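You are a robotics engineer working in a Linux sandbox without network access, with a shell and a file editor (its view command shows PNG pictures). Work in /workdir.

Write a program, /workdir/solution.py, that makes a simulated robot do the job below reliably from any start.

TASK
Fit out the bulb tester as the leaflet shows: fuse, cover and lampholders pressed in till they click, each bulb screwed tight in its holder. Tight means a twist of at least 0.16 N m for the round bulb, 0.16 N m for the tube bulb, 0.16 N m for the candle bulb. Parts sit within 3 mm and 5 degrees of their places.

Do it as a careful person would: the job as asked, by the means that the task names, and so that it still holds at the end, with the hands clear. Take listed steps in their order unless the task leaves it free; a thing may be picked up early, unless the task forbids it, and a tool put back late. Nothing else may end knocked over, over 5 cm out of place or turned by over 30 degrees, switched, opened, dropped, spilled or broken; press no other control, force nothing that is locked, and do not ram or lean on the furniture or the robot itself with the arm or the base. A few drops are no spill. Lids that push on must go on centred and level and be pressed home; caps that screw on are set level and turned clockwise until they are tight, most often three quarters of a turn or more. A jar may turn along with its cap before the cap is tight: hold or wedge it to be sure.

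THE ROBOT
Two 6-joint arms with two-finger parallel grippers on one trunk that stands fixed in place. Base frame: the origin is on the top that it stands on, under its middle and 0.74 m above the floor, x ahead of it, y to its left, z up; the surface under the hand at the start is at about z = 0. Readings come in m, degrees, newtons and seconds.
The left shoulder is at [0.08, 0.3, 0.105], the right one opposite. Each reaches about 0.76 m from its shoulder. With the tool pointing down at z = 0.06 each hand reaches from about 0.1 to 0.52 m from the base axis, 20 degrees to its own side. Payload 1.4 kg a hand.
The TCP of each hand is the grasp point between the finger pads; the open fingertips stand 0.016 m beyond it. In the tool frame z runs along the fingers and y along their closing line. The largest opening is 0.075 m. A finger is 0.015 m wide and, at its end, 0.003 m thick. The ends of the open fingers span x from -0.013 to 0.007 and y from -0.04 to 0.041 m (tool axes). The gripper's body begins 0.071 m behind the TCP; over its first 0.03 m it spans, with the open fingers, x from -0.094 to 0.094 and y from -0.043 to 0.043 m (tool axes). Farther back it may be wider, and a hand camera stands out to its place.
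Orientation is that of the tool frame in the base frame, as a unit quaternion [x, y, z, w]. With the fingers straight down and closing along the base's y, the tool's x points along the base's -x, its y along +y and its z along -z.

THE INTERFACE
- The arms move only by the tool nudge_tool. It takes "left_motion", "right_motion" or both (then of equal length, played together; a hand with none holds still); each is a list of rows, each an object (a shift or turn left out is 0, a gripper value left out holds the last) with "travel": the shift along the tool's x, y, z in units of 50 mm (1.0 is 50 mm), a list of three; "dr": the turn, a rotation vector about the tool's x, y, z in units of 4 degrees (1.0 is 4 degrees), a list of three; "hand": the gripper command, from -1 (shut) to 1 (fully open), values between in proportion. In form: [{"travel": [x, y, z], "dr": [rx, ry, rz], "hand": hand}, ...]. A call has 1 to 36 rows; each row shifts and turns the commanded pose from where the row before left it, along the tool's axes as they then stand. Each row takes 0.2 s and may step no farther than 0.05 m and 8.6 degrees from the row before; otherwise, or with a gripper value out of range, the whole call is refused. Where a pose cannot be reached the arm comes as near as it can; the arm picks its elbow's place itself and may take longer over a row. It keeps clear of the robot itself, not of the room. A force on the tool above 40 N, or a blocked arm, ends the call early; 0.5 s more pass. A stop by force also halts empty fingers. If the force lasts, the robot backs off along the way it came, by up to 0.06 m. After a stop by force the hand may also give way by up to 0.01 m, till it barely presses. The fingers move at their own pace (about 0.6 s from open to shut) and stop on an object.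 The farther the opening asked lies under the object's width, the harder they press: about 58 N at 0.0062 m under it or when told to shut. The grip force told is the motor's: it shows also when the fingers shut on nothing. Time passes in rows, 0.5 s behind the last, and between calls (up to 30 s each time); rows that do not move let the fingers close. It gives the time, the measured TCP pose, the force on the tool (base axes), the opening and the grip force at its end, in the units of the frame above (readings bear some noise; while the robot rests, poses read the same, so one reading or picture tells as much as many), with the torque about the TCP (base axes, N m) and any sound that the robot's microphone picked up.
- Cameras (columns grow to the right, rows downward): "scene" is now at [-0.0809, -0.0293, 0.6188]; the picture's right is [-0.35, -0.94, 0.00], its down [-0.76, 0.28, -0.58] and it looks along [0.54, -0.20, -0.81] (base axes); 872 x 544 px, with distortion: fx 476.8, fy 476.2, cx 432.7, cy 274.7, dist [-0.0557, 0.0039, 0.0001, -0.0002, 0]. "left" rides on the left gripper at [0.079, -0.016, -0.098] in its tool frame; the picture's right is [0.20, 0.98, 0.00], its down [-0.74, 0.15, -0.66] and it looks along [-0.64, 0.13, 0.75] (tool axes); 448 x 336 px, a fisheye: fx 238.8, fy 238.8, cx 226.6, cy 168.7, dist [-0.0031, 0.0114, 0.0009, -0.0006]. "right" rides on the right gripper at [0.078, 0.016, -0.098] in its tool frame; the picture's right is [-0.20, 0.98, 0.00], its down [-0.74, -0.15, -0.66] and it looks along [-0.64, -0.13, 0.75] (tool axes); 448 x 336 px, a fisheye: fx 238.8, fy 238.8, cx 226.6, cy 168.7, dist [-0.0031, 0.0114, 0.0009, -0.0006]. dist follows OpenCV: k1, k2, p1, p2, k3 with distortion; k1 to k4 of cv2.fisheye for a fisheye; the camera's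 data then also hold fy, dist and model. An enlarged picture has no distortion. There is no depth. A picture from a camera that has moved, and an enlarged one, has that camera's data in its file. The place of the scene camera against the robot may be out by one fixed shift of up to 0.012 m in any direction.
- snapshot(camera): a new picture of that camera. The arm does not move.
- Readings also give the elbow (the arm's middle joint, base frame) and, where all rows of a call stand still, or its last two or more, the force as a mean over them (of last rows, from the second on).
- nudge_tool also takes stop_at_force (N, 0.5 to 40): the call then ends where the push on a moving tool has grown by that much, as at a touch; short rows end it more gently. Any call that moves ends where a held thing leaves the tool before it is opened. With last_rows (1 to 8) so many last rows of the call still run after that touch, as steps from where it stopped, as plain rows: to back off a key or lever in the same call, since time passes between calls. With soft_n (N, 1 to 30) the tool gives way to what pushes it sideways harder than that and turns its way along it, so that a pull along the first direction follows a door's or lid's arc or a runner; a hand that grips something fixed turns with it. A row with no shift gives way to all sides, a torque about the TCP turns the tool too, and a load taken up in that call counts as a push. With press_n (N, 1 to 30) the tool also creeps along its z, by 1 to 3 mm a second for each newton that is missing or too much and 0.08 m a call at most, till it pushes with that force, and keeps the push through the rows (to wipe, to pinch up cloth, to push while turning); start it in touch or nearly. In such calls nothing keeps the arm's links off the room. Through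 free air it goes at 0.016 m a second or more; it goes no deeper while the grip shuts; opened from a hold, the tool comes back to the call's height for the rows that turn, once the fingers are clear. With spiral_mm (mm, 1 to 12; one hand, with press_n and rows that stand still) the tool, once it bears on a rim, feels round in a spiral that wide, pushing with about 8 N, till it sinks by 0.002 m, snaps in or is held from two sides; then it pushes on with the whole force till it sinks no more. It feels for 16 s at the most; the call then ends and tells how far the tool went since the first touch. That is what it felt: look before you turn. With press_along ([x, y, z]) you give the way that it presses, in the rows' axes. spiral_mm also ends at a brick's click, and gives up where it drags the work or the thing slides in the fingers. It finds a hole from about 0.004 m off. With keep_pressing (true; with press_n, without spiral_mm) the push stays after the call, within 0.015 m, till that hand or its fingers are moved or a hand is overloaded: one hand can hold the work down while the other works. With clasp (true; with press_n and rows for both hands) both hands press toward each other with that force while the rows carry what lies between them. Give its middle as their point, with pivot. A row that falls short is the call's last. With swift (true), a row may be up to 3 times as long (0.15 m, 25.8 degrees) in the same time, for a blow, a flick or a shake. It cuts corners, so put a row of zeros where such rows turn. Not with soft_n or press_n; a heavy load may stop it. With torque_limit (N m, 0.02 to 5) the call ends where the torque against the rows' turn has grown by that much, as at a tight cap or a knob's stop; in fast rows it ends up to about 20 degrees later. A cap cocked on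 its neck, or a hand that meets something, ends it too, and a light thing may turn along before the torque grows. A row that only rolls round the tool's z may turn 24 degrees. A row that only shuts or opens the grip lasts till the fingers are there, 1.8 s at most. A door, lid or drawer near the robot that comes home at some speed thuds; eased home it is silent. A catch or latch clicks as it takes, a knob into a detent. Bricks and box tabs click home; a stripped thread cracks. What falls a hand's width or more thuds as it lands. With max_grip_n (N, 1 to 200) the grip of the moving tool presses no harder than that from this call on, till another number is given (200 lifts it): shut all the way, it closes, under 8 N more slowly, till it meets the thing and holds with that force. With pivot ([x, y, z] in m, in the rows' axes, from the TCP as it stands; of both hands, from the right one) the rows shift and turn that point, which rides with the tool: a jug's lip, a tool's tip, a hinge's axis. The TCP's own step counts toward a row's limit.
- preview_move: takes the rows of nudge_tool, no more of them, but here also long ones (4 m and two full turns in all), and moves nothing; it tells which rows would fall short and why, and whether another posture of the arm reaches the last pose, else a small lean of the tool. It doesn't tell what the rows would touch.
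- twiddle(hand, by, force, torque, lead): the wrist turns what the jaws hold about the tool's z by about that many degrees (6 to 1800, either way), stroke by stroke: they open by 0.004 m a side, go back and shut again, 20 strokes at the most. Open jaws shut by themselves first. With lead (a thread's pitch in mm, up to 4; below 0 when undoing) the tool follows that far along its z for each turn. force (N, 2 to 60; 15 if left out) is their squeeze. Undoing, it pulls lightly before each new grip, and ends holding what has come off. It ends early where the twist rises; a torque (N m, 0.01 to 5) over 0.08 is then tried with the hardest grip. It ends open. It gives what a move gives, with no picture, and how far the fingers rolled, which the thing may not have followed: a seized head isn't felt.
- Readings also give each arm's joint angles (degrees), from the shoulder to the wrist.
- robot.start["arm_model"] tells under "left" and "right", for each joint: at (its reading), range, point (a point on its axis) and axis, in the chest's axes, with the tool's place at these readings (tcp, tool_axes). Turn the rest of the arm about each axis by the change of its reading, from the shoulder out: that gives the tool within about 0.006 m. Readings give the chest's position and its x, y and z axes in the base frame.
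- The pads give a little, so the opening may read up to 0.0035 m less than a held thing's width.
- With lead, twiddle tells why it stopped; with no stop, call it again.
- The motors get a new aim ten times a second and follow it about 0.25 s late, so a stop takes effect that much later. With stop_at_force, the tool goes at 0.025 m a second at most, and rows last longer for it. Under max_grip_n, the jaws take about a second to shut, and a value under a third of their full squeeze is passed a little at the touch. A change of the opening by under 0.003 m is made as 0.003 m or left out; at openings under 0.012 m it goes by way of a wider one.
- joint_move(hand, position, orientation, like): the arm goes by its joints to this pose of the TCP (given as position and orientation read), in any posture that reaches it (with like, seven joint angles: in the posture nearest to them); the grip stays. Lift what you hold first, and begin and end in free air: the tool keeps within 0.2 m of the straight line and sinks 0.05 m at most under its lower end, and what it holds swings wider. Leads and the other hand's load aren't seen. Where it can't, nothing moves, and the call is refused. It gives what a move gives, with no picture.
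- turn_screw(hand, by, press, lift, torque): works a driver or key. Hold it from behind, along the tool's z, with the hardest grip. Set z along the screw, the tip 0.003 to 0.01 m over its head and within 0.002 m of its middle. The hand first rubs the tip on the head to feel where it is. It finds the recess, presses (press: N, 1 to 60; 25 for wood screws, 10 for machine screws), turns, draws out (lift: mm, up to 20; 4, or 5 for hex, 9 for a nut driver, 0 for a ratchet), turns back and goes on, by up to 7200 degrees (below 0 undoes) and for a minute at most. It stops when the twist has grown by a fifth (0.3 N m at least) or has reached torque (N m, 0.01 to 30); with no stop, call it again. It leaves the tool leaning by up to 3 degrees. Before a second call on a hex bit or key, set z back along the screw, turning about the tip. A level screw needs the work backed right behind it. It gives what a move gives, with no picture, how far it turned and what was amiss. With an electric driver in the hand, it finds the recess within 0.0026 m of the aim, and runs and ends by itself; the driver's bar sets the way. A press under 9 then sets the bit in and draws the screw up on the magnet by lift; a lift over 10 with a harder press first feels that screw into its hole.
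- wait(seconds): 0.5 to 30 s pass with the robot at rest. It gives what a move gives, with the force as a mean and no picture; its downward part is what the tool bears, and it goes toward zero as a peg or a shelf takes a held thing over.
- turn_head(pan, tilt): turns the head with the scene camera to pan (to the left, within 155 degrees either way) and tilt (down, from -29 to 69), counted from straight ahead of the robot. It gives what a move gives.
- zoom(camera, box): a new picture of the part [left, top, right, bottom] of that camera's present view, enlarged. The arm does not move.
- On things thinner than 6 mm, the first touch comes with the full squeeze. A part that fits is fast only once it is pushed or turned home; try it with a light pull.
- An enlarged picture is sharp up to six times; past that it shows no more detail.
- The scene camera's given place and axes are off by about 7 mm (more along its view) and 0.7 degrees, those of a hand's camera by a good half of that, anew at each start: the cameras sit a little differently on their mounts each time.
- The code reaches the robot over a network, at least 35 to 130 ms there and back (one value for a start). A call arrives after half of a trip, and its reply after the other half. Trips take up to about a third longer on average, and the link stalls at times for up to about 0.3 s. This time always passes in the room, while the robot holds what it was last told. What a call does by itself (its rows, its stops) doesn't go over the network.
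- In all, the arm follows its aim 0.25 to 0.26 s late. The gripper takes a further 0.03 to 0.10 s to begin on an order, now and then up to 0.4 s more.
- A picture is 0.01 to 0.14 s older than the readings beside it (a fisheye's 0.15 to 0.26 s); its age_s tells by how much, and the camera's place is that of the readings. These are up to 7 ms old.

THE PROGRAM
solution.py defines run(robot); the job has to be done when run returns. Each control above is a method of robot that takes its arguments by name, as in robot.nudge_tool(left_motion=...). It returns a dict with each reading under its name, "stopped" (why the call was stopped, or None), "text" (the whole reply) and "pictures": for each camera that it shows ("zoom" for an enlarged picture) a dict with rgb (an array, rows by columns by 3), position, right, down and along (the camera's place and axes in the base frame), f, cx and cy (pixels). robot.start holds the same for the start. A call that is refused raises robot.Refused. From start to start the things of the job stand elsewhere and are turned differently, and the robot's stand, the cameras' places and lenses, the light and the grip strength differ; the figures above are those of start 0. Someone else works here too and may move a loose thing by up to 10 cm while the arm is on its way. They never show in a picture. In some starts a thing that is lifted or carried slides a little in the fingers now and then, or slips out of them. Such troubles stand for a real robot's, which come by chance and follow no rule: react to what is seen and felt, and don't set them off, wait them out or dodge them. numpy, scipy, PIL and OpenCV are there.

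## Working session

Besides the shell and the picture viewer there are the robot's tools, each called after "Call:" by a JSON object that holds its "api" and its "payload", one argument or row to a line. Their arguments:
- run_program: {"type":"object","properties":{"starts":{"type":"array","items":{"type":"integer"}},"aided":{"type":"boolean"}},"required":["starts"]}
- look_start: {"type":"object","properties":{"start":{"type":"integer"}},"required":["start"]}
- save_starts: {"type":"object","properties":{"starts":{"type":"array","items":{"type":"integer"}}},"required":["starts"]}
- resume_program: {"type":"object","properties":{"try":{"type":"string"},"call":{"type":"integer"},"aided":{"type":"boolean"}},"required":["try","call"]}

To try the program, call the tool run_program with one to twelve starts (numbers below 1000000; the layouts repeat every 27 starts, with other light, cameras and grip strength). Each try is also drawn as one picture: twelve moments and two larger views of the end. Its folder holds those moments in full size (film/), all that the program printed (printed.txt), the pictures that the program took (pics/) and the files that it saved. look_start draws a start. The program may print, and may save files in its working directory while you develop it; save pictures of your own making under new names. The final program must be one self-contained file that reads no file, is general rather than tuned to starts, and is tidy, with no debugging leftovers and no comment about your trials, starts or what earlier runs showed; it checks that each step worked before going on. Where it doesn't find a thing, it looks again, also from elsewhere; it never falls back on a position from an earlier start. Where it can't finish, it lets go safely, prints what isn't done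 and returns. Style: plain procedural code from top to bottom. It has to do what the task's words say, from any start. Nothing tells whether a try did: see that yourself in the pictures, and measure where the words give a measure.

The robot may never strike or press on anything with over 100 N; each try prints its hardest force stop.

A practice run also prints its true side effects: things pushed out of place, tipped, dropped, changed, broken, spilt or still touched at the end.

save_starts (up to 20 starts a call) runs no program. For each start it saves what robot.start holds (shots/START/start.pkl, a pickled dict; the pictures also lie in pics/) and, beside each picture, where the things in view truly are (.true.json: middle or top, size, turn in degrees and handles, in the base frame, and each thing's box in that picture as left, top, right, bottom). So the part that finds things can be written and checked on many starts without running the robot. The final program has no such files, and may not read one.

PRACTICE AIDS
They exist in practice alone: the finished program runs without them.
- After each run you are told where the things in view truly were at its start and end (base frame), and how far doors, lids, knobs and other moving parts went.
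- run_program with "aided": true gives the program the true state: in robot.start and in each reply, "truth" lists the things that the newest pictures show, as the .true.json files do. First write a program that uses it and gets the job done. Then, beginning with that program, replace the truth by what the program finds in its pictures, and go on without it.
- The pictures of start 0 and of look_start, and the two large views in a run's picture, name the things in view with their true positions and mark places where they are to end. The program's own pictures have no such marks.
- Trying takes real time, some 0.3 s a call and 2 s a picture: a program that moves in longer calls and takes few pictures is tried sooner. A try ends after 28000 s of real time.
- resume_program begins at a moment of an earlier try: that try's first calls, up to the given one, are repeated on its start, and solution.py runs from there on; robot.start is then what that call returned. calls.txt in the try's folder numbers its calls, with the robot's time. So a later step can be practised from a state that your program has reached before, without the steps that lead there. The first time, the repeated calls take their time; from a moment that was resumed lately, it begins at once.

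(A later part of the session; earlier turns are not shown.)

View /workdir/view/sheet0.jpg

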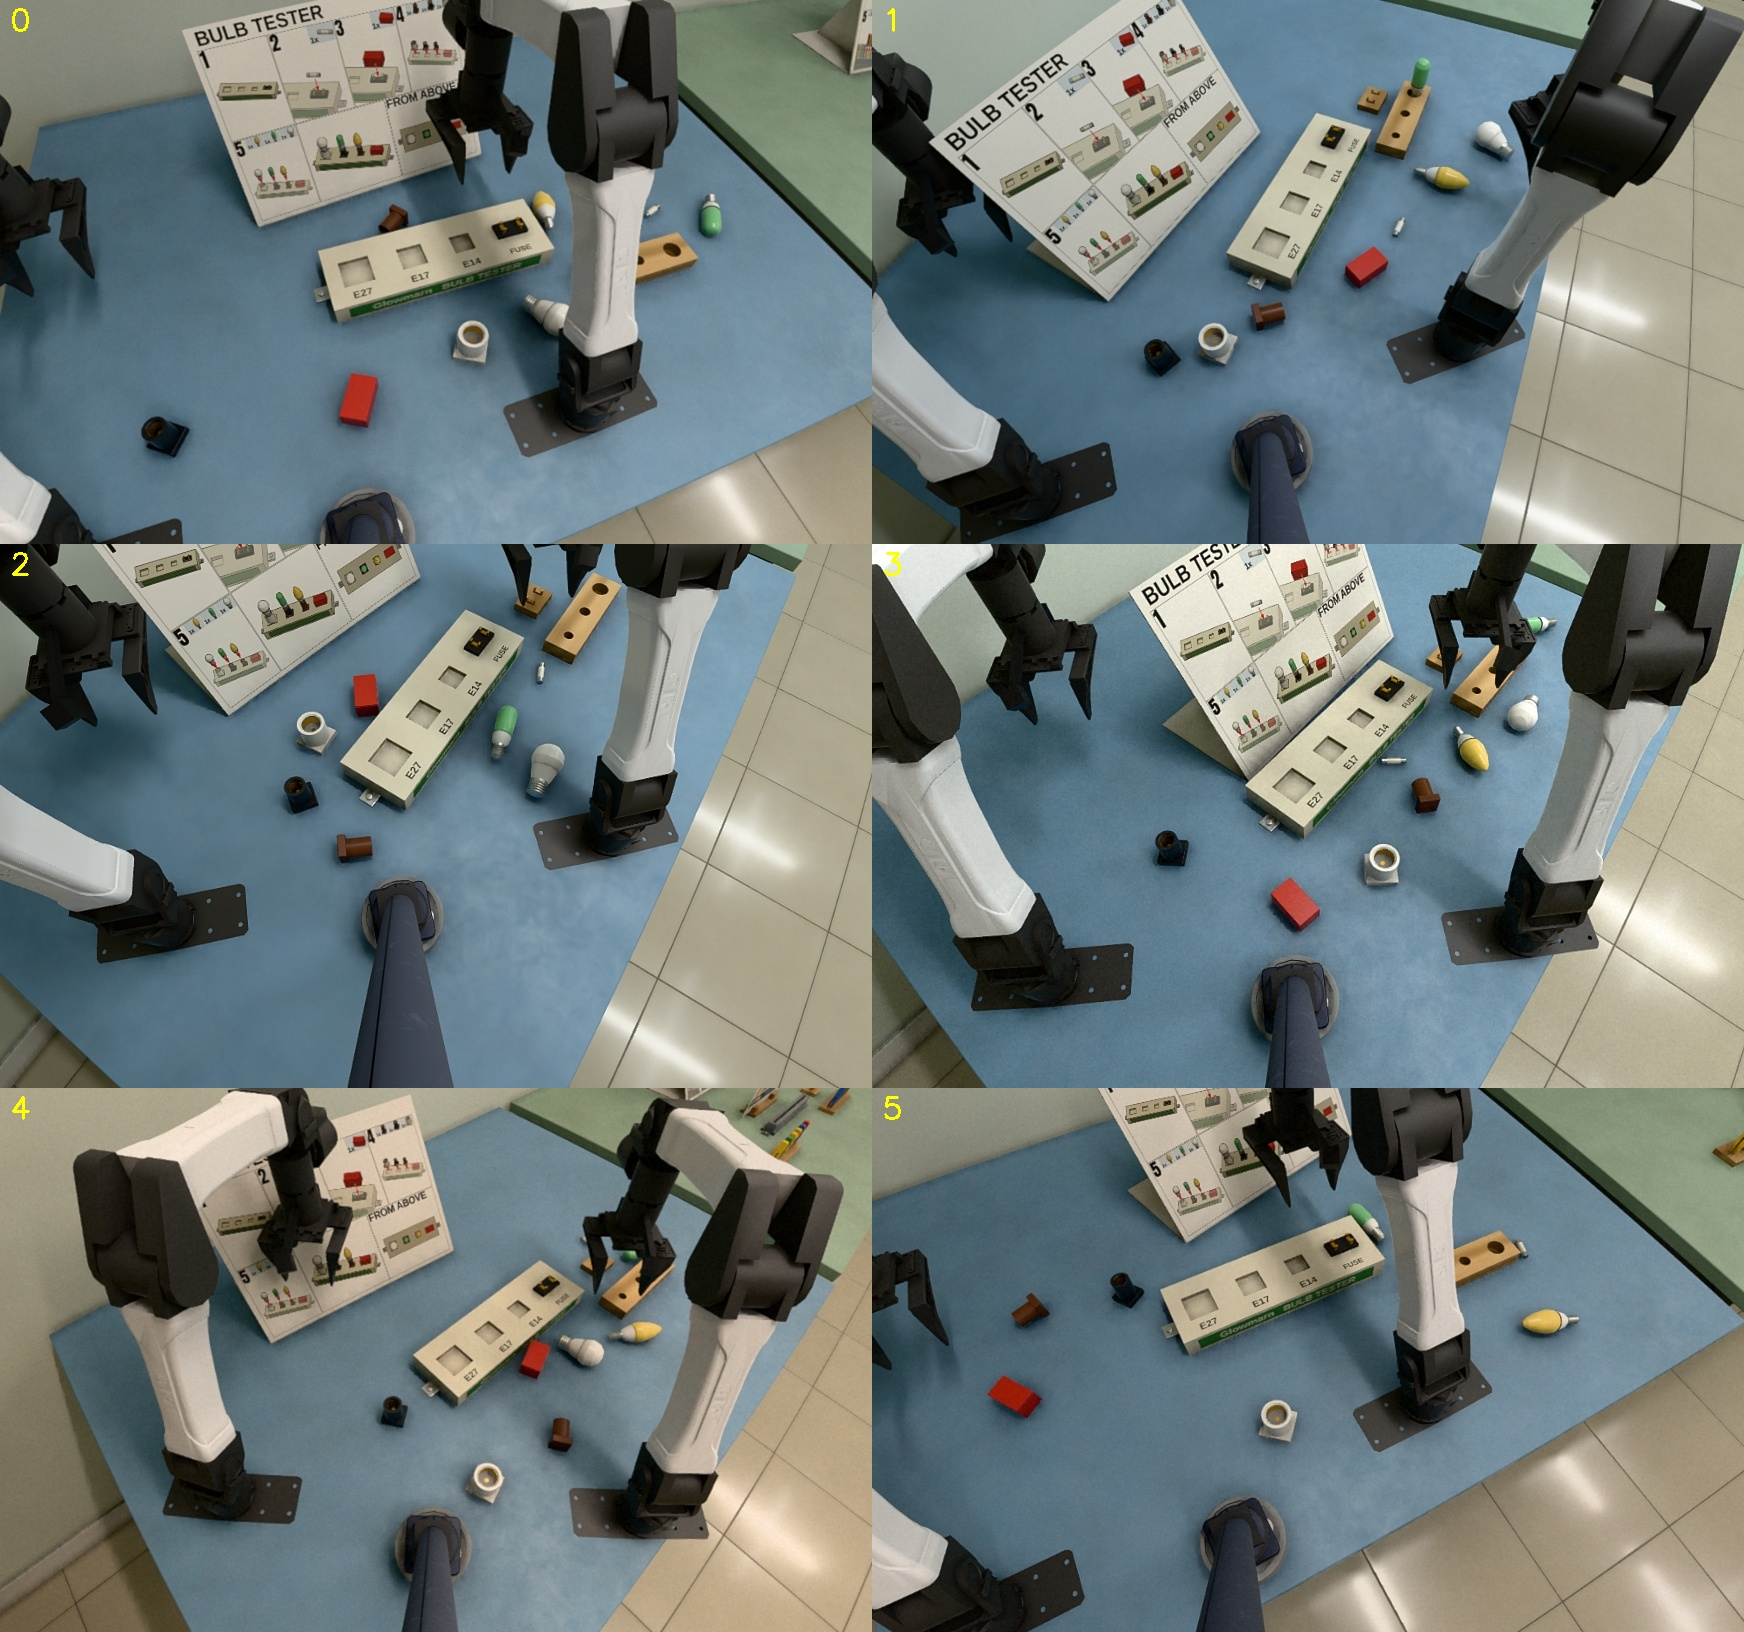

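View /workdir/view/sheet1.jpg

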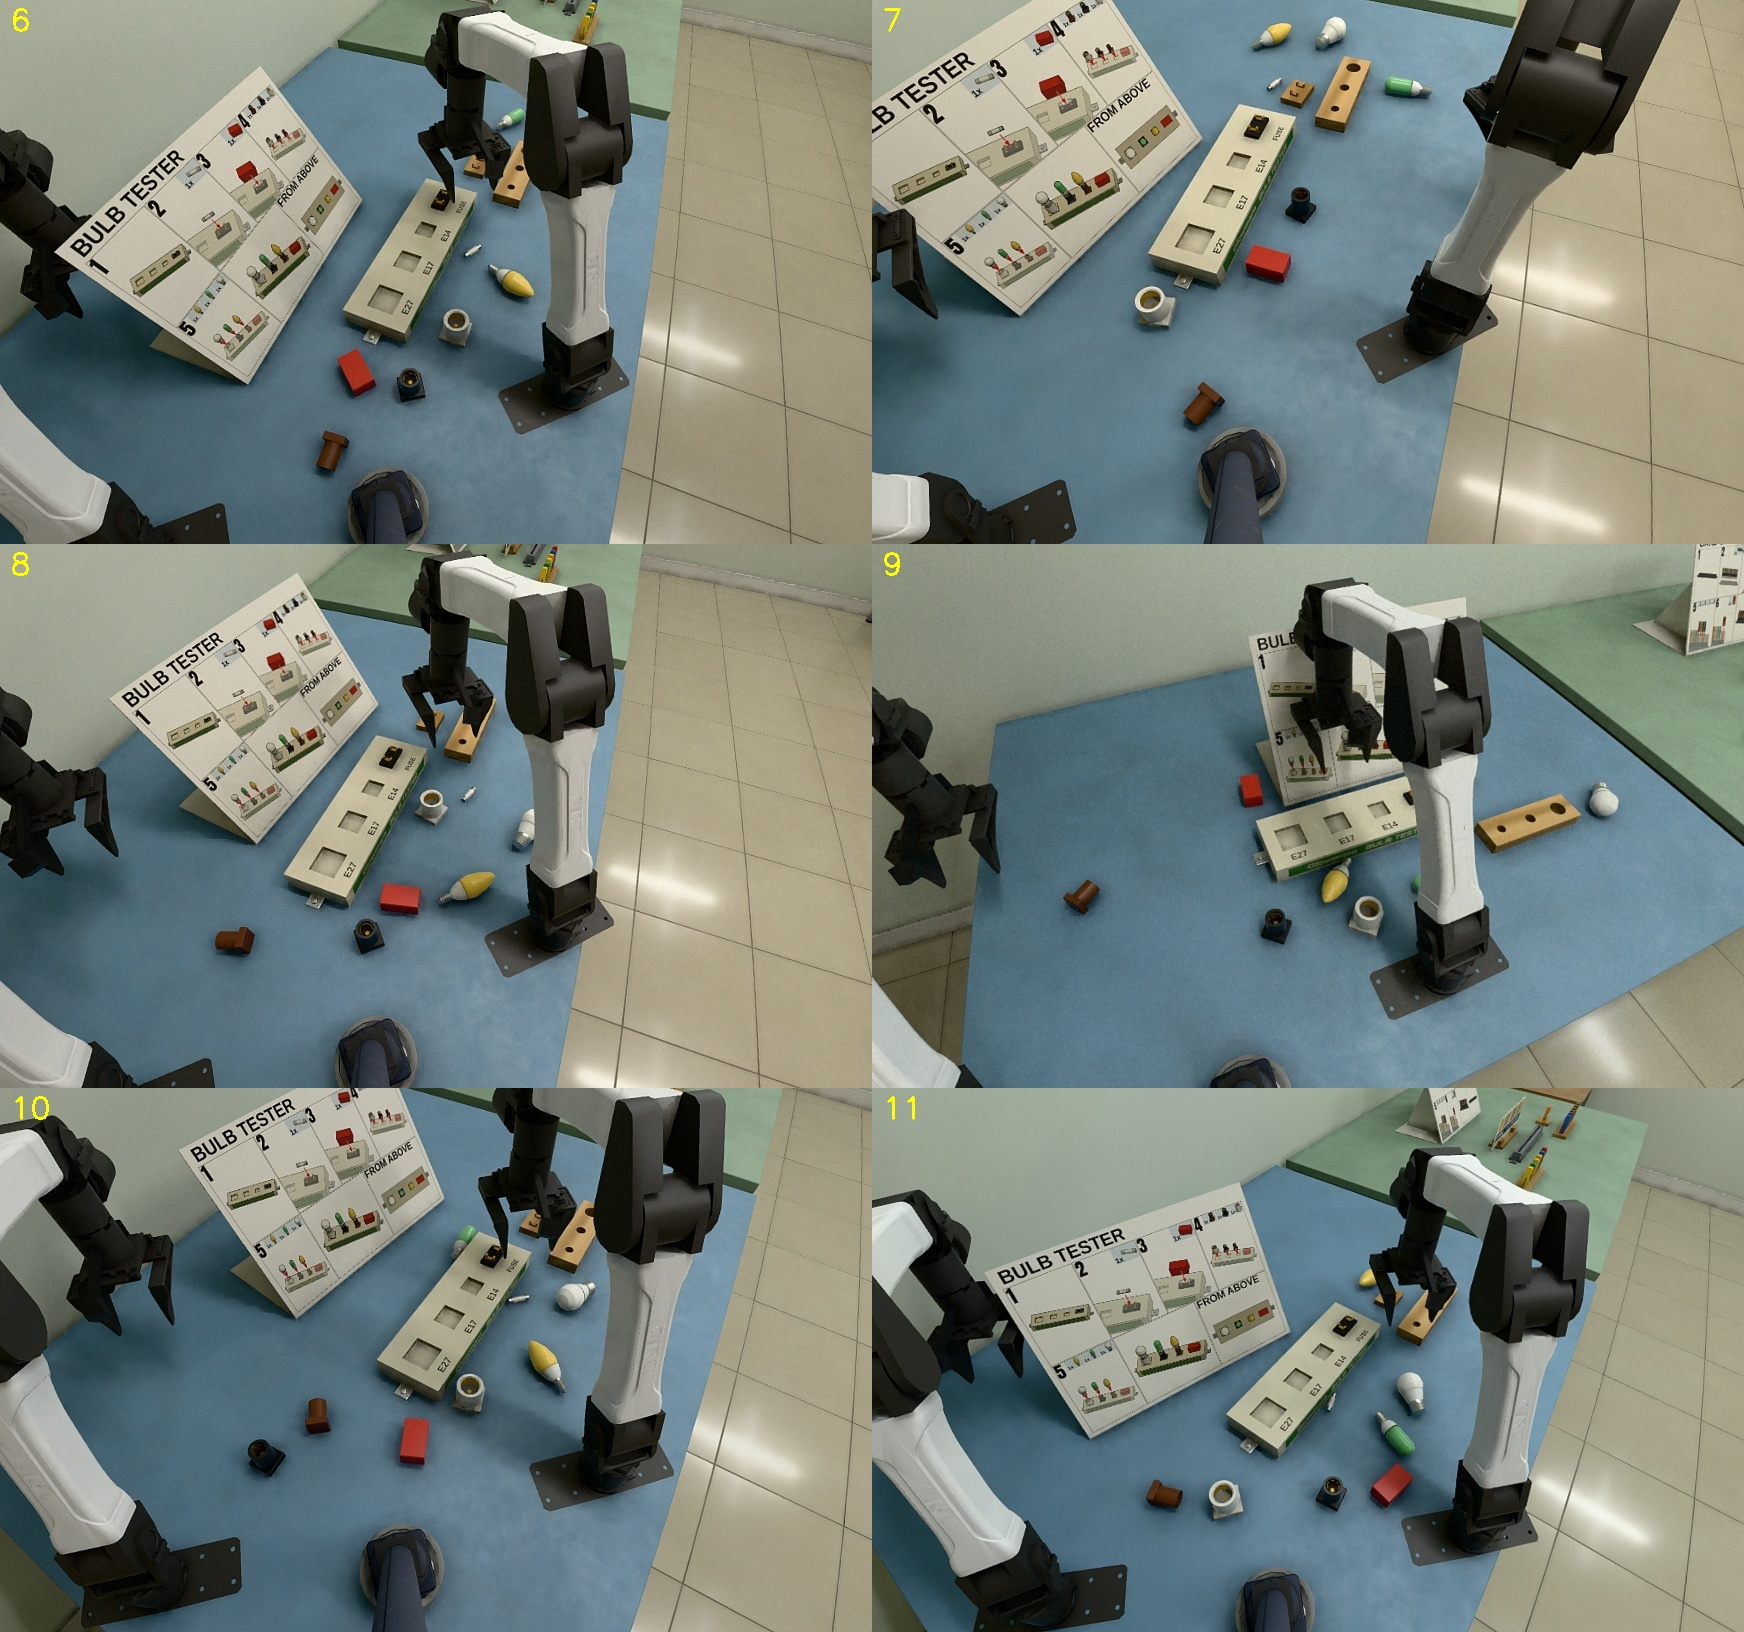

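View /workdir/view/sheet2.jpg

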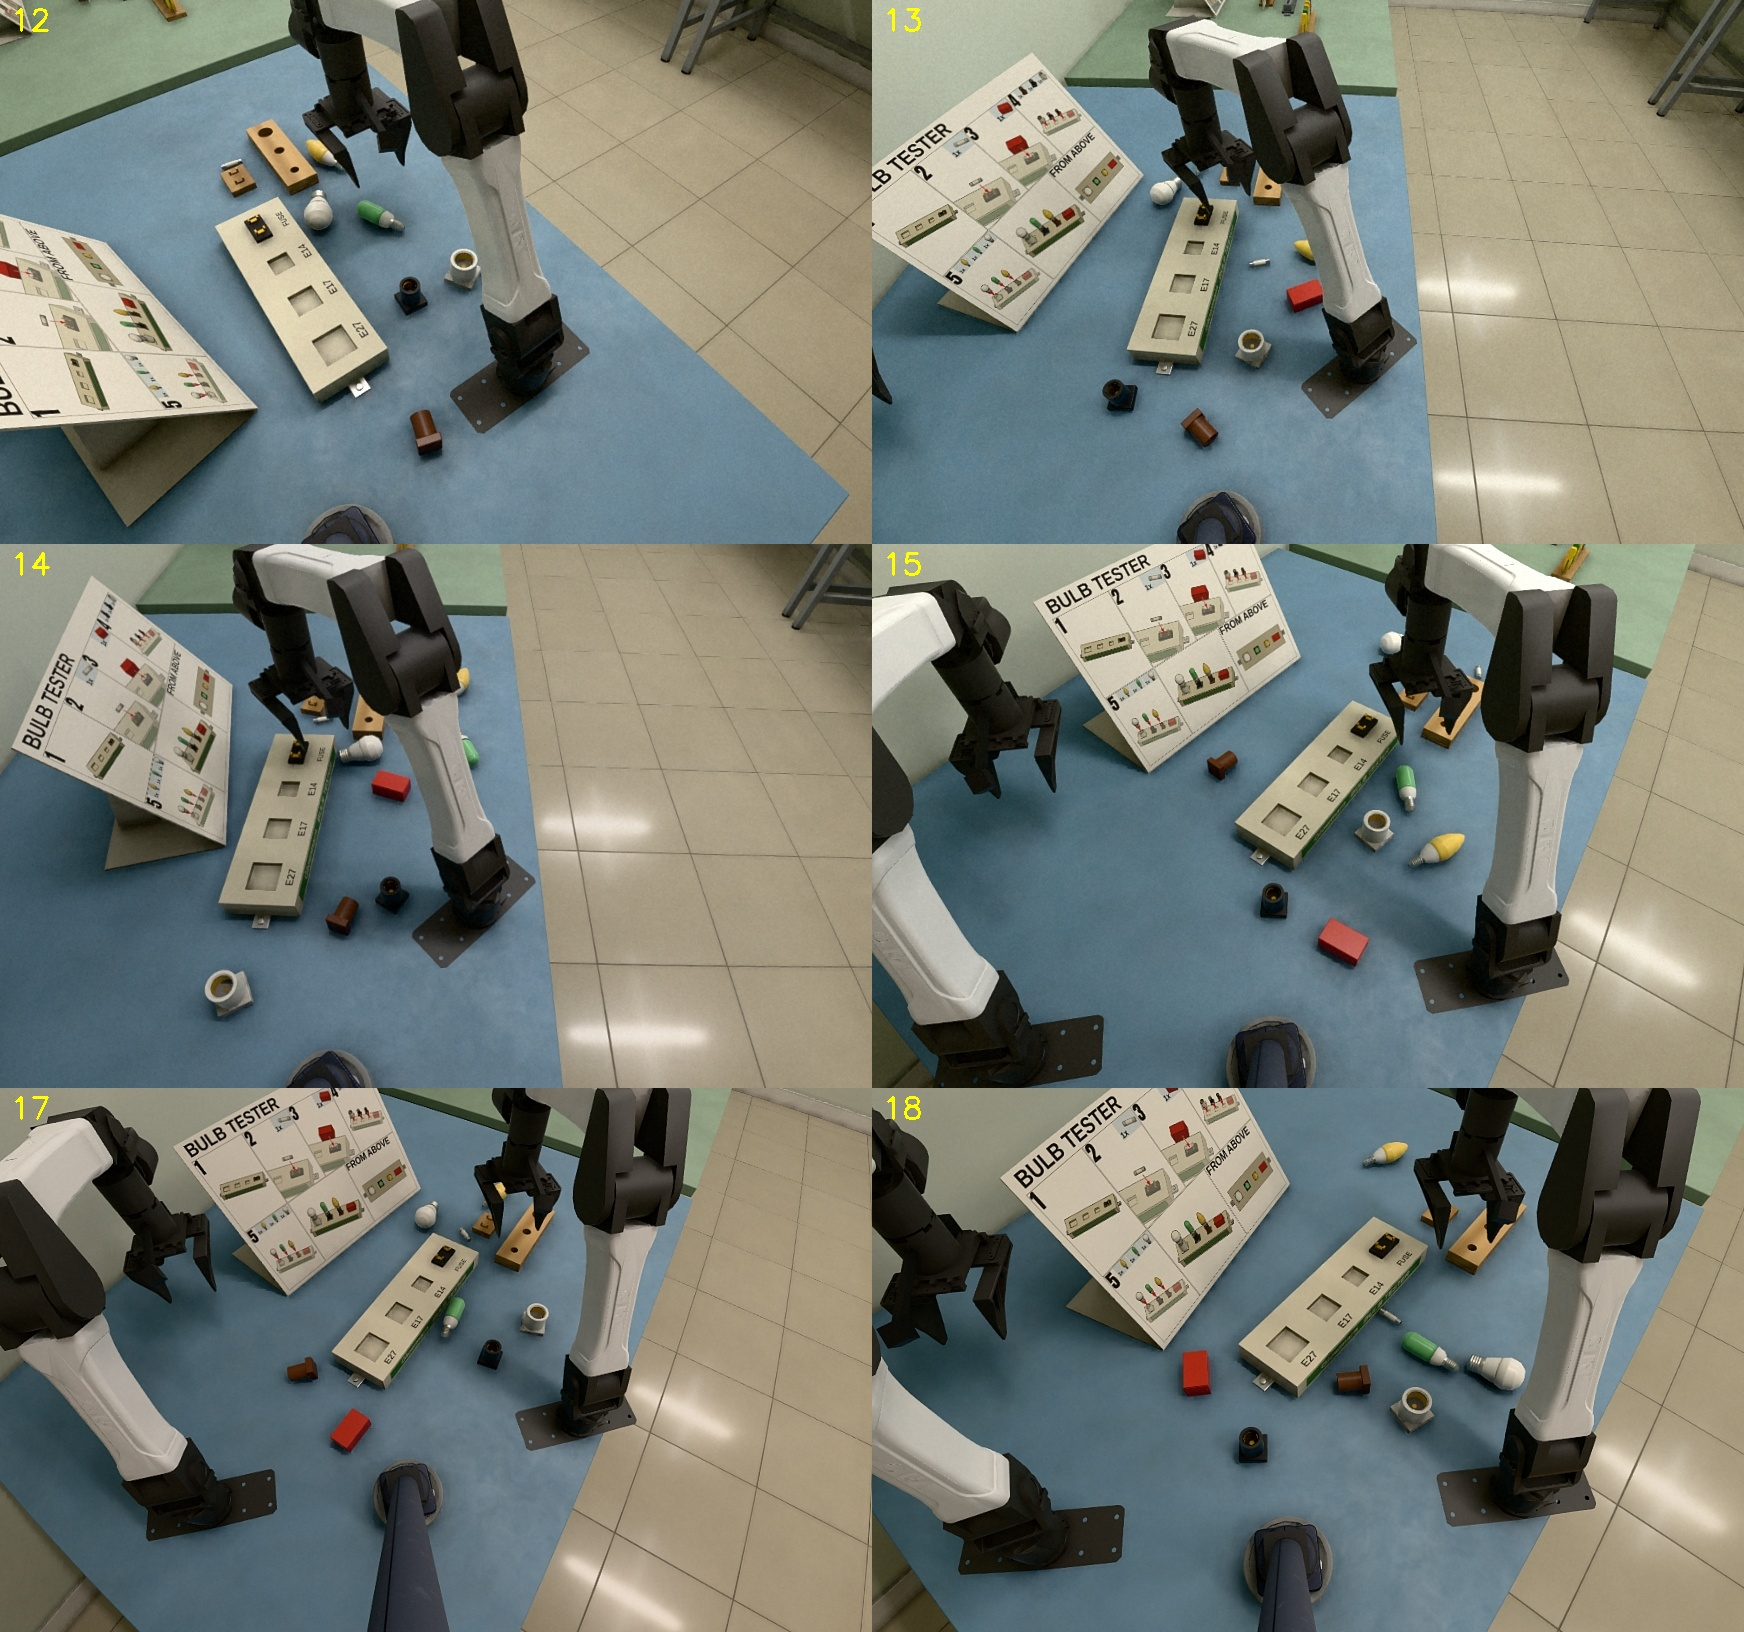

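View /workdir/view/sheet3.jpg

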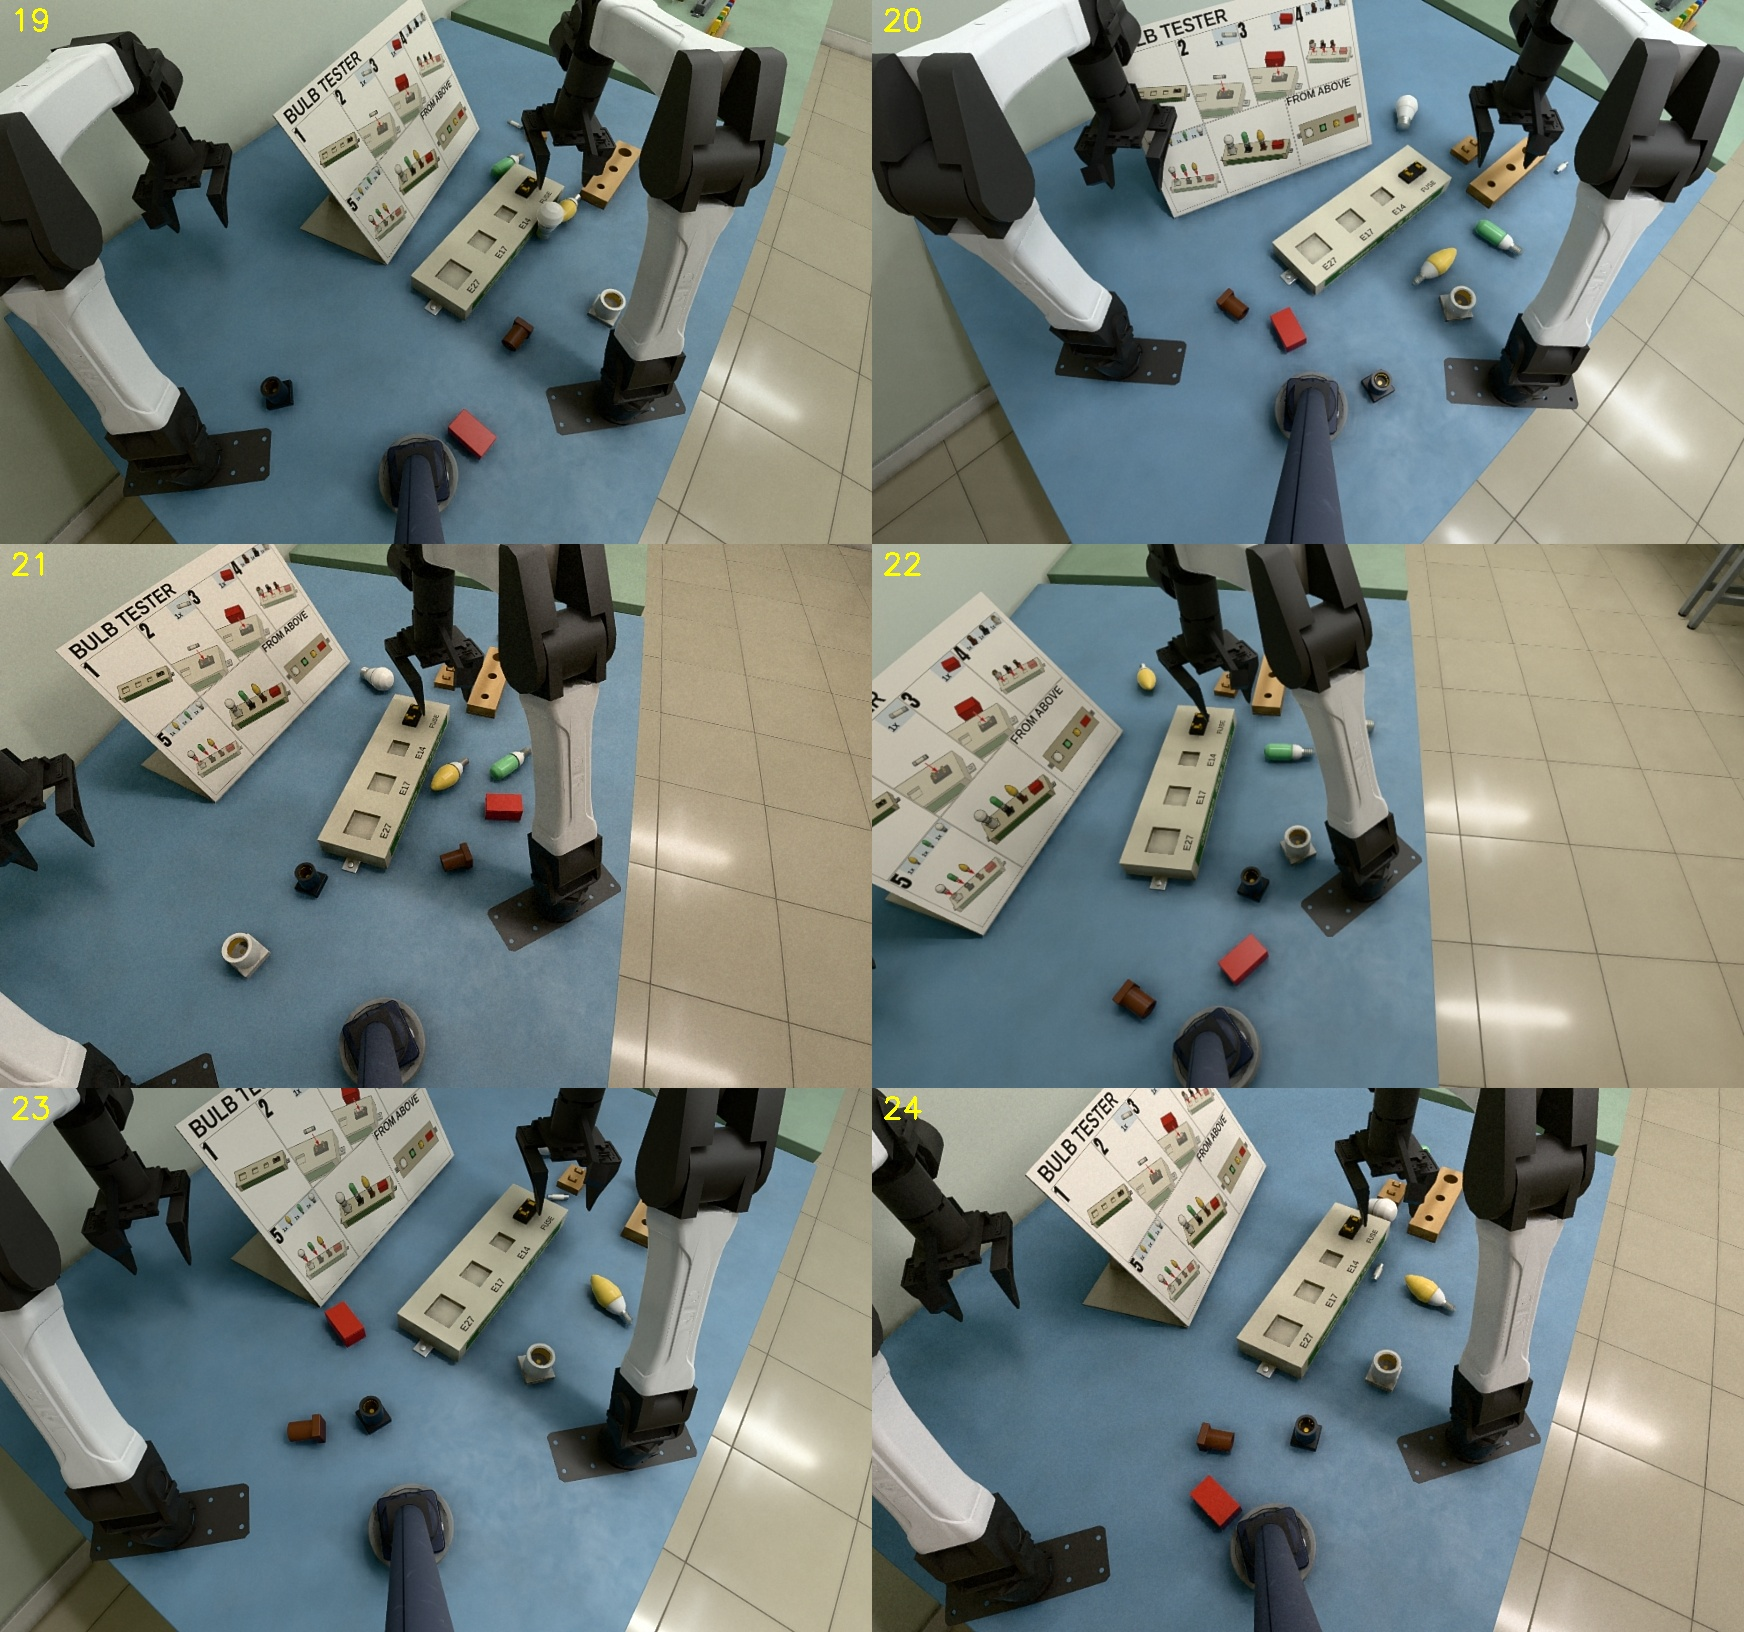

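```bash
cd /workdir; cat > solution.py <<'E'
import numpy as np, pickle, time
def run(robot):
    out=[]
    for box in ([50,0,400,300],[180,60,310,190],[170,150,330,290],[340,100,560,300],[425,112,497,160],[370,220,440,270],[265,295,425,385],[480,50,650,200],[460,205,560,295]):
        t=time.time()
        r=robot.zoom(camera='scene',box=box)
        print(time.time()-t, r['text'][:600]); p=r['pictures']['zoom']
        print({k:(v if k!='rgb' else v.shape) for k,v in p.items()})
        out.append(r)
    print(r.keys()); print(r.get('truth'))
    r=robot.zoom(camera='right',box=[100,50,350,300]);p=r['pictures']['zoom']
    print({k:(v if k!='rgb' else v.shape) for k,v in p.items()})
    r=robot.zoom(camera='right',box=[0,0,448,336]);p=r['pictures']['zoom']
    print({k:(v if k!='rgb' else v.shape) for k,v in p.items()})
    t=time.time()
    r=robot.nudge_tool(right_motion=[{'travel':[0,0,-0.5]}]*4)
    print(time.time()-t,r['text'],r.keys(), r['pictures'].keys())
    r=robot.preview_move(right_motion=[{'travel':[-10,0,0]},{'travel':[-10,0,0]}])
    print(r)
    r=robot.wait(seconds=0.5)
    print(r)
    r=robot.turn_head(pan=-30,tilt=55)
    print(r['text'],r['pictures'].keys())
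    print([a for a in dir(robot) if not a.startswith('_')])
E
```

```text
(no output)
```

Call:
{"api": "run_program", "payload": {
  "starts": [1],
  "aided": true
}}

```text
start 1: the program ran to its end; ended at 5 s after 15 calls; force stops 0; side effects: none; picture: runs/004_start1/film.png
truly, at the start (base frame, m): white lampholder middle [0.17, 0.028, 0.022], turned -130.0 degrees; round bulb middle [0.372, -0.554, 0.019], turned -106.0 degrees; black lampholder middle [0.18, 0.107, 0.022], turned 114.0 degrees; tube bulb middle [0.536, -0.475, 0.052], turned 88.0 degrees; brown lampholder middle [0.189, -0.055, 0.015], turned -93.0 degrees; candle bulb middle [0.332, -0.419, 0.017], turned 106.0 degrees; cartridge fuse middle [0.267, -0.307, 0.005], turned 133.0 degrees; fuse cover middle [0.211, -0.222, 0.014], turned 107.0 degrees; leaflet middle [0.507, 0.065, 0.133], turned -51.0 degrees; bulb block middle [0.492, -0.428, 0.012], turned -43.0 degrees; fuse cradle middle [0.566, -0.396, 0.012], turned -45.0 degrees
truly, at the end (base frame, m): white lampholder middle [0.17, 0.028, 0.022], turned -130.0 degrees; round bulb middle [0.372, -0.554, 0.019], turned -106.0 degrees; black lampholder middle [0.18, 0.107, 0.022], turned 114.0 degrees; tube bulb middle [0.536, -0.475, 0.052], turned 88.0 degrees; brown lampholder middle [0.189, -0.055, 0.015], turned -93.0 degrees; candle bulb middle [0.332, -0.419, 0.017], turned 106.0 degrees; cartridge fuse middle [0.267, -0.307, 0.005], turned 133.0 degrees; fuse cover middle [0.211, -0.222, 0.014], turned 107.0 degrees; leaflet middle [0.507, 0.065, 0.133], turned -51.0 degrees; bulb block middle [0.492, -0.428, 0.012], turned -43.0 degrees; fuse cradle middle [0.566, -0.396, 0.012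], turned -45.0 degrees
hest axes': [[1.0, 0.0, 0.0], [0.0, 1.0, 0.0], [0.0, 0.0, 1.0]], 'head pan, tilt': [-19.9, 60.4], 'truth': [{'name': 'white lampholder', 'centre': [0.17, 0.028, 0.022], 'size': [0.044, 0.044, 0.044], 'yaw': -130.0, 'tilt': 0, 'foot_top_z': [0.0, 0.044]}, {'name': 'round bulb', 'centre': [0.372, -0.554, 0.019], 'size': [0.047, 0.047, 0.08], 'yaw': -106.0, 'tilt': 79, 'foot_top_z': [-0.016, 0.055]}, {'name': 'black lampholder', 'centre': [0.18, 0.107, 0.022], 'size': [0.037, 0.037, 0.044], 'yaw': 114.0, 'tilt': 0, 'foot_top_z': [0.0, 0.044]}, {'name': 'tube bulb', 'centre': [0.536, -0.475, 0.052], 'size': [0.029, 0.029, 0.092], 'yaw': 88.0, 'tilt': 0, 'foot_top_z': [0.006, 0.098]}, {'name': 'brown lampholder', 'centre': [0.189, -0.055, 0.015], 'size': [0.031, 0.031, 0.044], 'yaw': -93.0, 'tilt': 94, 'foot_top_z': [-0.002, 0.032]}, {'name': 'candle bulb', 'centre': [0.332, -0.419, 0.017], 'size': [0.037, 0.037, 0.099], 'yaw': 106.0, 'tilt': 82, 'foot_top_z': [-0.012, 0.046]}, {'name': 'cartridge fuse', 'centre': [0.267, -0.307, 0.005], 'size': [0.038, 0.01, 0.01], 'yaw': 133.0, 'tilt': 0, 'foot_top_z': [0.0, 0.01]}, {'name': 'fuse cover', 'centre': [0.211, -0.222, 0.014], 'size': [0.058, 0.034, 0.028], 'yaw': 107.0, 'tilt': 0, 'foot_top_z': [0.0, 0.028]}, {'name': 'leaflet', 'centre': [0.507, 0.065, 0.133], 'size': [0.42, 0.193, 0.265], 'yaw': -51.0, 'tilt': 0, 'foot_top_z': [0.0, 0.265]}, {'name': 'bulb block', 'centre': [0.492, -0.428, 0.012], 'size': [0.19, 0.056, 0.024], 'yaw': -43.0, 'tilt': 0, 'foot_top_z': [0.0, 0.024]}, {'name': 'fuse cradle', 'centre': [0.566, -0.396, 0.012], 'size': [0.06, 0.044, 0.023], 'yaw': -45.0, 'tilt': 0, 'foot_top_z': [0.0, 0.023]}], 'pictures': {}}
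time_s: 5.2
left_position: [0.3961, 0.301, 0.1112]
left_orientation: [-0.004, 1.0, 0.003, -0.016]
left_force: [-0.3, 0.3, -0.5]
left_wrist_torque: [0.0, 0.01, 0.01]
left_gripper_width: 0.075
left_finger_force: 0.0
left_joint angles: [0.0, 26.0, 0.0, 76.1, 79.8, 90.4, 0.5]
left_elbow: [0.196, 0.3, 0.342]
right_position: [0.1988, -0.5225, 0.1793]
right_orientation: [-0.001, 1.0, -0.007, -0.003]
right_force: [-0.3, 1.2, 0.4]
right_wrist_torque: [0.02, -0.01, -0.02]
right_gripper_width: 0.075
right_finger_force: 0.1
right_joint angles: [-50.2, 4.1, 0.0, 88.0, 87.4, 90.7, -50.3]
right_elbow: [0.085, -0.3299, 0.3681]
chest position: [0.0001, -0.0001, 0.1051]
chest axes: [[1.0, 0.0, 0.0], [0.0, 1.0, 0.0], [0.0, 0.0, 1.0]]
head pan, tilt: [-30.0, 55.0] dict_keys([])
['Refused', 'start']
```

```bash
cd /workdir; ls -R runs/004_start1; cat runs/004_start1/calls.txt; cut -c1-500 runs/004_start1/printed.txt | grep -v '^left_\|^chest' | head -80
```

```text
runs/004_start1:
calls.txt
film
film.png
pics
printed.txt
solution.py

runs/004_start1/film:
00_0s.png
01_0s.png
02_0s.png
03_5s.png
04_5s.png
05_5s.png
06_5s.png
07_5s.png
08_5s.png
09_5s.png
10_5s.png
11_5s.png

runs/004_start1/pics:
000_left.json
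000_left.png
000_right.json
000_right.png
000_scene.json
000_scene.png
001_zoom.json
001_zoom.png
002_zoom.json
002_zoom.png
003_zoom.json
003_zoom.png
004_zoom.json
004_zoom.png
005_zoom.json
005_zoom.png
006_zoom.json
006_zoom.png
007_zoom.json
007_zoom.png
008_zoom.json
008_zoom.png
009_zoom.json
009_zoom.png
010_zoom.json
010_zoom.png
011_zoom.json
011_zoom.png
1 0.1 s zoom
2 0.2 s zoom
3 0.3 s zoom
4 0.5 s zoom
5 0.7 s zoom
6 0.8 s zoom
7 0.9 s zoom
8 1.0 s zoom
9 1.2 s zoom
10 1.3 s zoom
11 1.4 s zoom
12 2.7 s nudge_tool
13 2.8 s preview_move
14 3.9 s wait
15 5.2 s turn_head
0.6954951286315918 1.70 times; it has an f, cx and cy of its own
{'position': array([-0.0884, -0.026 ,  0.6106]), 'right': array([-0.341 , -0.9401,  0.    ]), 'down': array([-0.8174,  0.2965, -0.494 ]), 'along': array([ 0.4644, -0.1684, -0.8695]), 'f': 761.7, 'cx': 811.5, 'cy': 499.9, 'age_s': 0.096, 'rgb': (545, 872, 3)}
0.5852725505828857 3.99 times; it has an f, cx and cy of its own
{'position': array([-0.0884, -0.026 ,  0.6106]), 'right': array([-0.341 , -0.9401,  0.    ]), 'down': array([-0.8174,  0.2965, -0.494 ]), 'along': array([ 0.4644, -0.1684, -0.8695]), 'f': 1786.2, 'cx': 1202.3, 'cy': 885.4, 'age_s': 0.093, 'rgb': (545, 872, 3)}
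0.606611967086792 3.80 times; it has an f, cx and cy of its own
{'position': array([-0.0884, -0.026 ,  0.6106]), 'right': array([-0.341 , -0.9401,  0.    ]), 'down': array([-0.8174,  0.2965, -0.494 ]), 'along': array([ 0.4644, -0.1684, -0.8695]), 'f': 1699.9, 'cx': 1142.2, 'cy': 485.6, 'age_s': 0.099, 'rgb': (545, 872, 3)}
0.5980901718139648 2.69 times; it has an f, cx and cy of its own
{'position': array([-0.0884, -0.026 ,  0.6106]), 'right': array([-0.341 , -0.9401,  0.    ]), 'down': array([-0.8174,  0.2965, -0.494 ]), 'along': array([ 0.4644, -0.1684, -0.8695]), 'f': 1203.2, 'cx': 388.5, 'cy': 476.5, 'age_s': 0.096, 'rgb': (545, 872, 3)}
0.5932440757751465 11.11 times; it has an f, cx and cy of its own
{'position': array([-0.0884, -0.026 ,  0.6106]), 'right': array([-0.341 , -0.9401,  0.    ]), 'down': array([-0.8174,  0.2965, -0.494 ]), 'along': array([ 0.4644, -0.1684, -0.8695]), 'f': 4972.1, 'cx': 118.5, 'cy': 1825.0, 'age_s': 0.109, 'rgb': (545, 872, 3)}
0.7167367935180664 10.87 times; it has an f, cx and cy of its own
{'position': array([-0.0884, -0.026 ,  0.6106]), 'right': array([-0.341 , -0.9401,  0.    ]), 'down': array([-0.8174,  0.2965, -0.494 ]), 'along': array([ 0.4644, -0.1684, -0.8695]), 'f': 4867.6, 'cx': 738.0, 'cy': 596.4, 'age_s': 0.096, 'rgb': (545, 872, 3)}
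0.6322066783905029 5.39 times; it has an f, cx and cy of its own
{'position': array([-0.0884, -0.026 ,  0.6106]), 'right': array([-0.341 , -0.9401,  0.    ]), 'down': array([-0.8174,  0.2965, -0.494 ]), 'along': array([ 0.4644, -0.1684, -0.8695]), 'f': 2411.6, 'cx': 913.5, 'cy': -83.2, 'age_s': 0.082, 'rgb': (545, 872, 3)}
0.5939767360687256 3.48 times; it has an f, cx and cy of its own
{'position': array([-0.0884, -0.026 ,  0.6106]), 'right': array([-0.341 , -0.9401,  0.    ]), 'down': array([-0.8174,  0.2965, -0.494 ]), 'along': array([ 0.4644, -0.1684, -0.8695]), 'f': 1558.9, 'cx': -35.9, 'cy': 805.9, 'age_s': 0.089, 'rgb': (545, 872, 3)}
0.5732893943786621 6.01 times; it has an f, cx and cy of its own
{'position': array([-0.0884, -0.026 ,  0.6106]), 'right': array([-0.341 , -0.9401,  0.    ]), 'down': array([-0.8174,  0.2965, -0.494 ]), 'along': array([ 0.4644, -0.1684, -0.8695]), 'f': 2690.6, 'cx': -31.0, 'cy': 422.0, 'age_s': 0.109, 'rgb': (545, 872, 3)}
dict_keys(['stopped', 'text', '6.01 times; it has an f, cx and cy of its own', 'truth', 'pictures'])
[{'name': 'white lampholder', 'centre': [0.17, 0.028, 0.022], 'size': [0.044, 0.044, 0.044], 'yaw': -130.0, 'tilt': 0, 'foot_top_z': [0.0, 0.044]}, {'name': 'round bulb', 'centre': [0.372, -0.554, 0.019], 'size': [0.047, 0.047, 0.08], 'yaw': -106.0, 'tilt': 79, 'foot_top_z': [-0.016, 0.055]}, {'name': 'black lampholder', 'centre': [0.18, 0.107, 0.022], 'size': [0.037, 0.037, 0.044], 'yaw': 114.0, 'tilt': 0, 'foot_top_z': [0.0, 0.044]}, {'name': 'tube bulb', 'centre': [0.536, -0.475, 0.052], 'siz
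{'position': array([ 0.1199, -0.5067,  0.2182]), 'right': array([ 0.2014,  0.9795, -0.0079]), 'down': array([ 0.7453, -0.148 ,  0.6501]), 'along': array([ 0.6356, -0.1369, -0.7598]), 'f': 343.2, 'cx': 227.3, 'cy': 209.9, 'age_s': 0.206, 'rgb': (448, 448, 3)}
{'position': array([ 0.1199, -0.5067,  0.2182]), 'right': array([ 0.2014,  0.9795, -0.0079]), 'down': array([ 0.7453, -0.148 ,  0.6501]), 'along': array([ 0.6356, -0.1369, -0.7598]), 'f': 104.5, 'cx': 223.8, 'cy': 223.8, 'age_s': 0.223, 'rgb': (448, 448, 3)}
0.7129566669464111 time_s: 2.7
right_position: [0.1995, -0.5225, 0.1794]
right_orientation: [-0.002, 1.0, -0.008, -0.002]
right_force: [0.8, -1.4, 0.6]
right_wrist_torque: [0.02, 0.01, 0.05]
right_gripper_width: 0.075
right_finger_force: 0.0
right_joint angles: [-50.1, 4.1, 0.0, 88.0, 87.4, 90.7, -50.2]
right_elbow: [0.085, -0.3299, 0.3681]
right hand out of reach, approached as far as the arm can: row 3 (row 3: joint 4 at its end (1 is at the shoulder); short by 0.017 m and 0.0 degrees)
right joints allow a turn about the tool's z of: [180.0, -60.0]
head pan, tilt: [-19.9, 60.4] dict_keys(['stopped', 'text', 'time_s', 'left_position', 'left_orientation', 'left_force', 'left_wrist_torque', 'left_gripper_width', 'left_finger_force', 'left_joint angles', 'left_elbow', 'right_position', 'right_orientation', 'right_force', 'right_wrist_torque', 'right_gripper_width', 'right_finger_force', 'right_joint angles', 'right_elbow', 'right hand out of reach, approached as far as the arm can', "right joints allow a turn about the tool's z of", 'chest pos
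{'stopped': None, 'text': 'right hand would fall short: row 1, 2 (row 1: joint 4 at its end (1 is at the shoulder); short by 0.46 m and 0.0 degrees; no clear posture reaches the last pose from here)', 'right hand would fall short': 'row 1, 2 (row 1: joint 4 at its end (1 is at the shoulder); short by 0.46 m and 0.0 degrees; no clear posture reaches the last pose from here)', 'truth': [{'name': 'white lampholder', 'centre': [0.17, 0.028, 0.022], 'size': [0.044, 0.044, 0.044], 'yaw': -130.0, 'tilt
{'stopped': None, 'text': 'time_s: 3.9\nleft_position: [0.3961, 0.301, 0.1112]\nleft_orientation: [-0.004, 1.0, 0.003, -0.016]\nleft_force: [-0.3, 0.3, 0.2]\nleft_mean force: [-0.17, 0.08, 0.0]\nleft_wrist_torque: [0.0, 0.0, 0.03]\nleft_gripper_width: 0.075\nleft_finger_force: 0.0\nleft_joint angles: [0.0, 26.0, 0.0, 76.1, 79.8, 90.4, 0.5]\nleft_elbow: [0.196, 0.3, 0.342]\nright_position: [0.1988, -0.5225, 0.1793]\nright_orientation: [-0.001, 1.0, -0.007, -0.003]\nright_force: [-0.7, 1.1, -0.6]\
time_s: 5.2
right_position: [0.1988, -0.5225, 0.1793]
right_orientation: [-0.001, 1.0, -0.007, -0.003]
right_force: [-0.3, 1.2, 0.4]
right_wrist_torque: [0.02, -0.01, -0.02]
right_gripper_width: 0.075
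right_finger_force: 0.1
right_joint angles: [-50.2, 4.1, 0.0, 88.0, 87.4, 90.7, -50.3]
right_elbow: [0.085, -0.3299, 0.3681]
head pan, tilt: [-30.0, 55.0] dict_keys([])
['Refused', 'start']
```

```bash
cd /workdir; cat > dev/tile.py <<'E'
import sys, cv2, numpy as np
def tile(ims,cols,w=None,labels=None):
    if w: ims=[cv2.resize(i,(w,int(round(i.shape[0]*w/i.shape[1]))),interpolation=cv2.INTER_AREA) for i in ims]
    H=max(i.shape[0] for i in ims);W=max(i.shape[1] for i in ims)
    rows=(len(ims)+cols-1)//cols
    o=np.zeros((rows*H,cols*W,3),np.uint8)
    for k,i in enumerate(ims):
        i=i.copy()
        if labels: cv2.putText(i,labels[k],(4,14),0,0.45,(0,255,255),1)
        o[k//cols*H:k//cols*H+i.shape[0],k%cols*W:k%cols*W+i.shape[1]]=i
    return o
if __name__=='__main__':
    cols=int(sys.argv[1]);w=int(sys.argv[2]);fs=sys.argv[3:]
    cv2.imwrite('/workdir/view/t.jpg',tile([cv2.imread(f) for f in fs],cols,w or None,[f.split('/')[-1][:-4] for f in fs]))
E
python3 dev/tile.py 2 800 runs/004_start1/pics/00[1-3,5-9]_zoom.png
```

```text
(no output)
```

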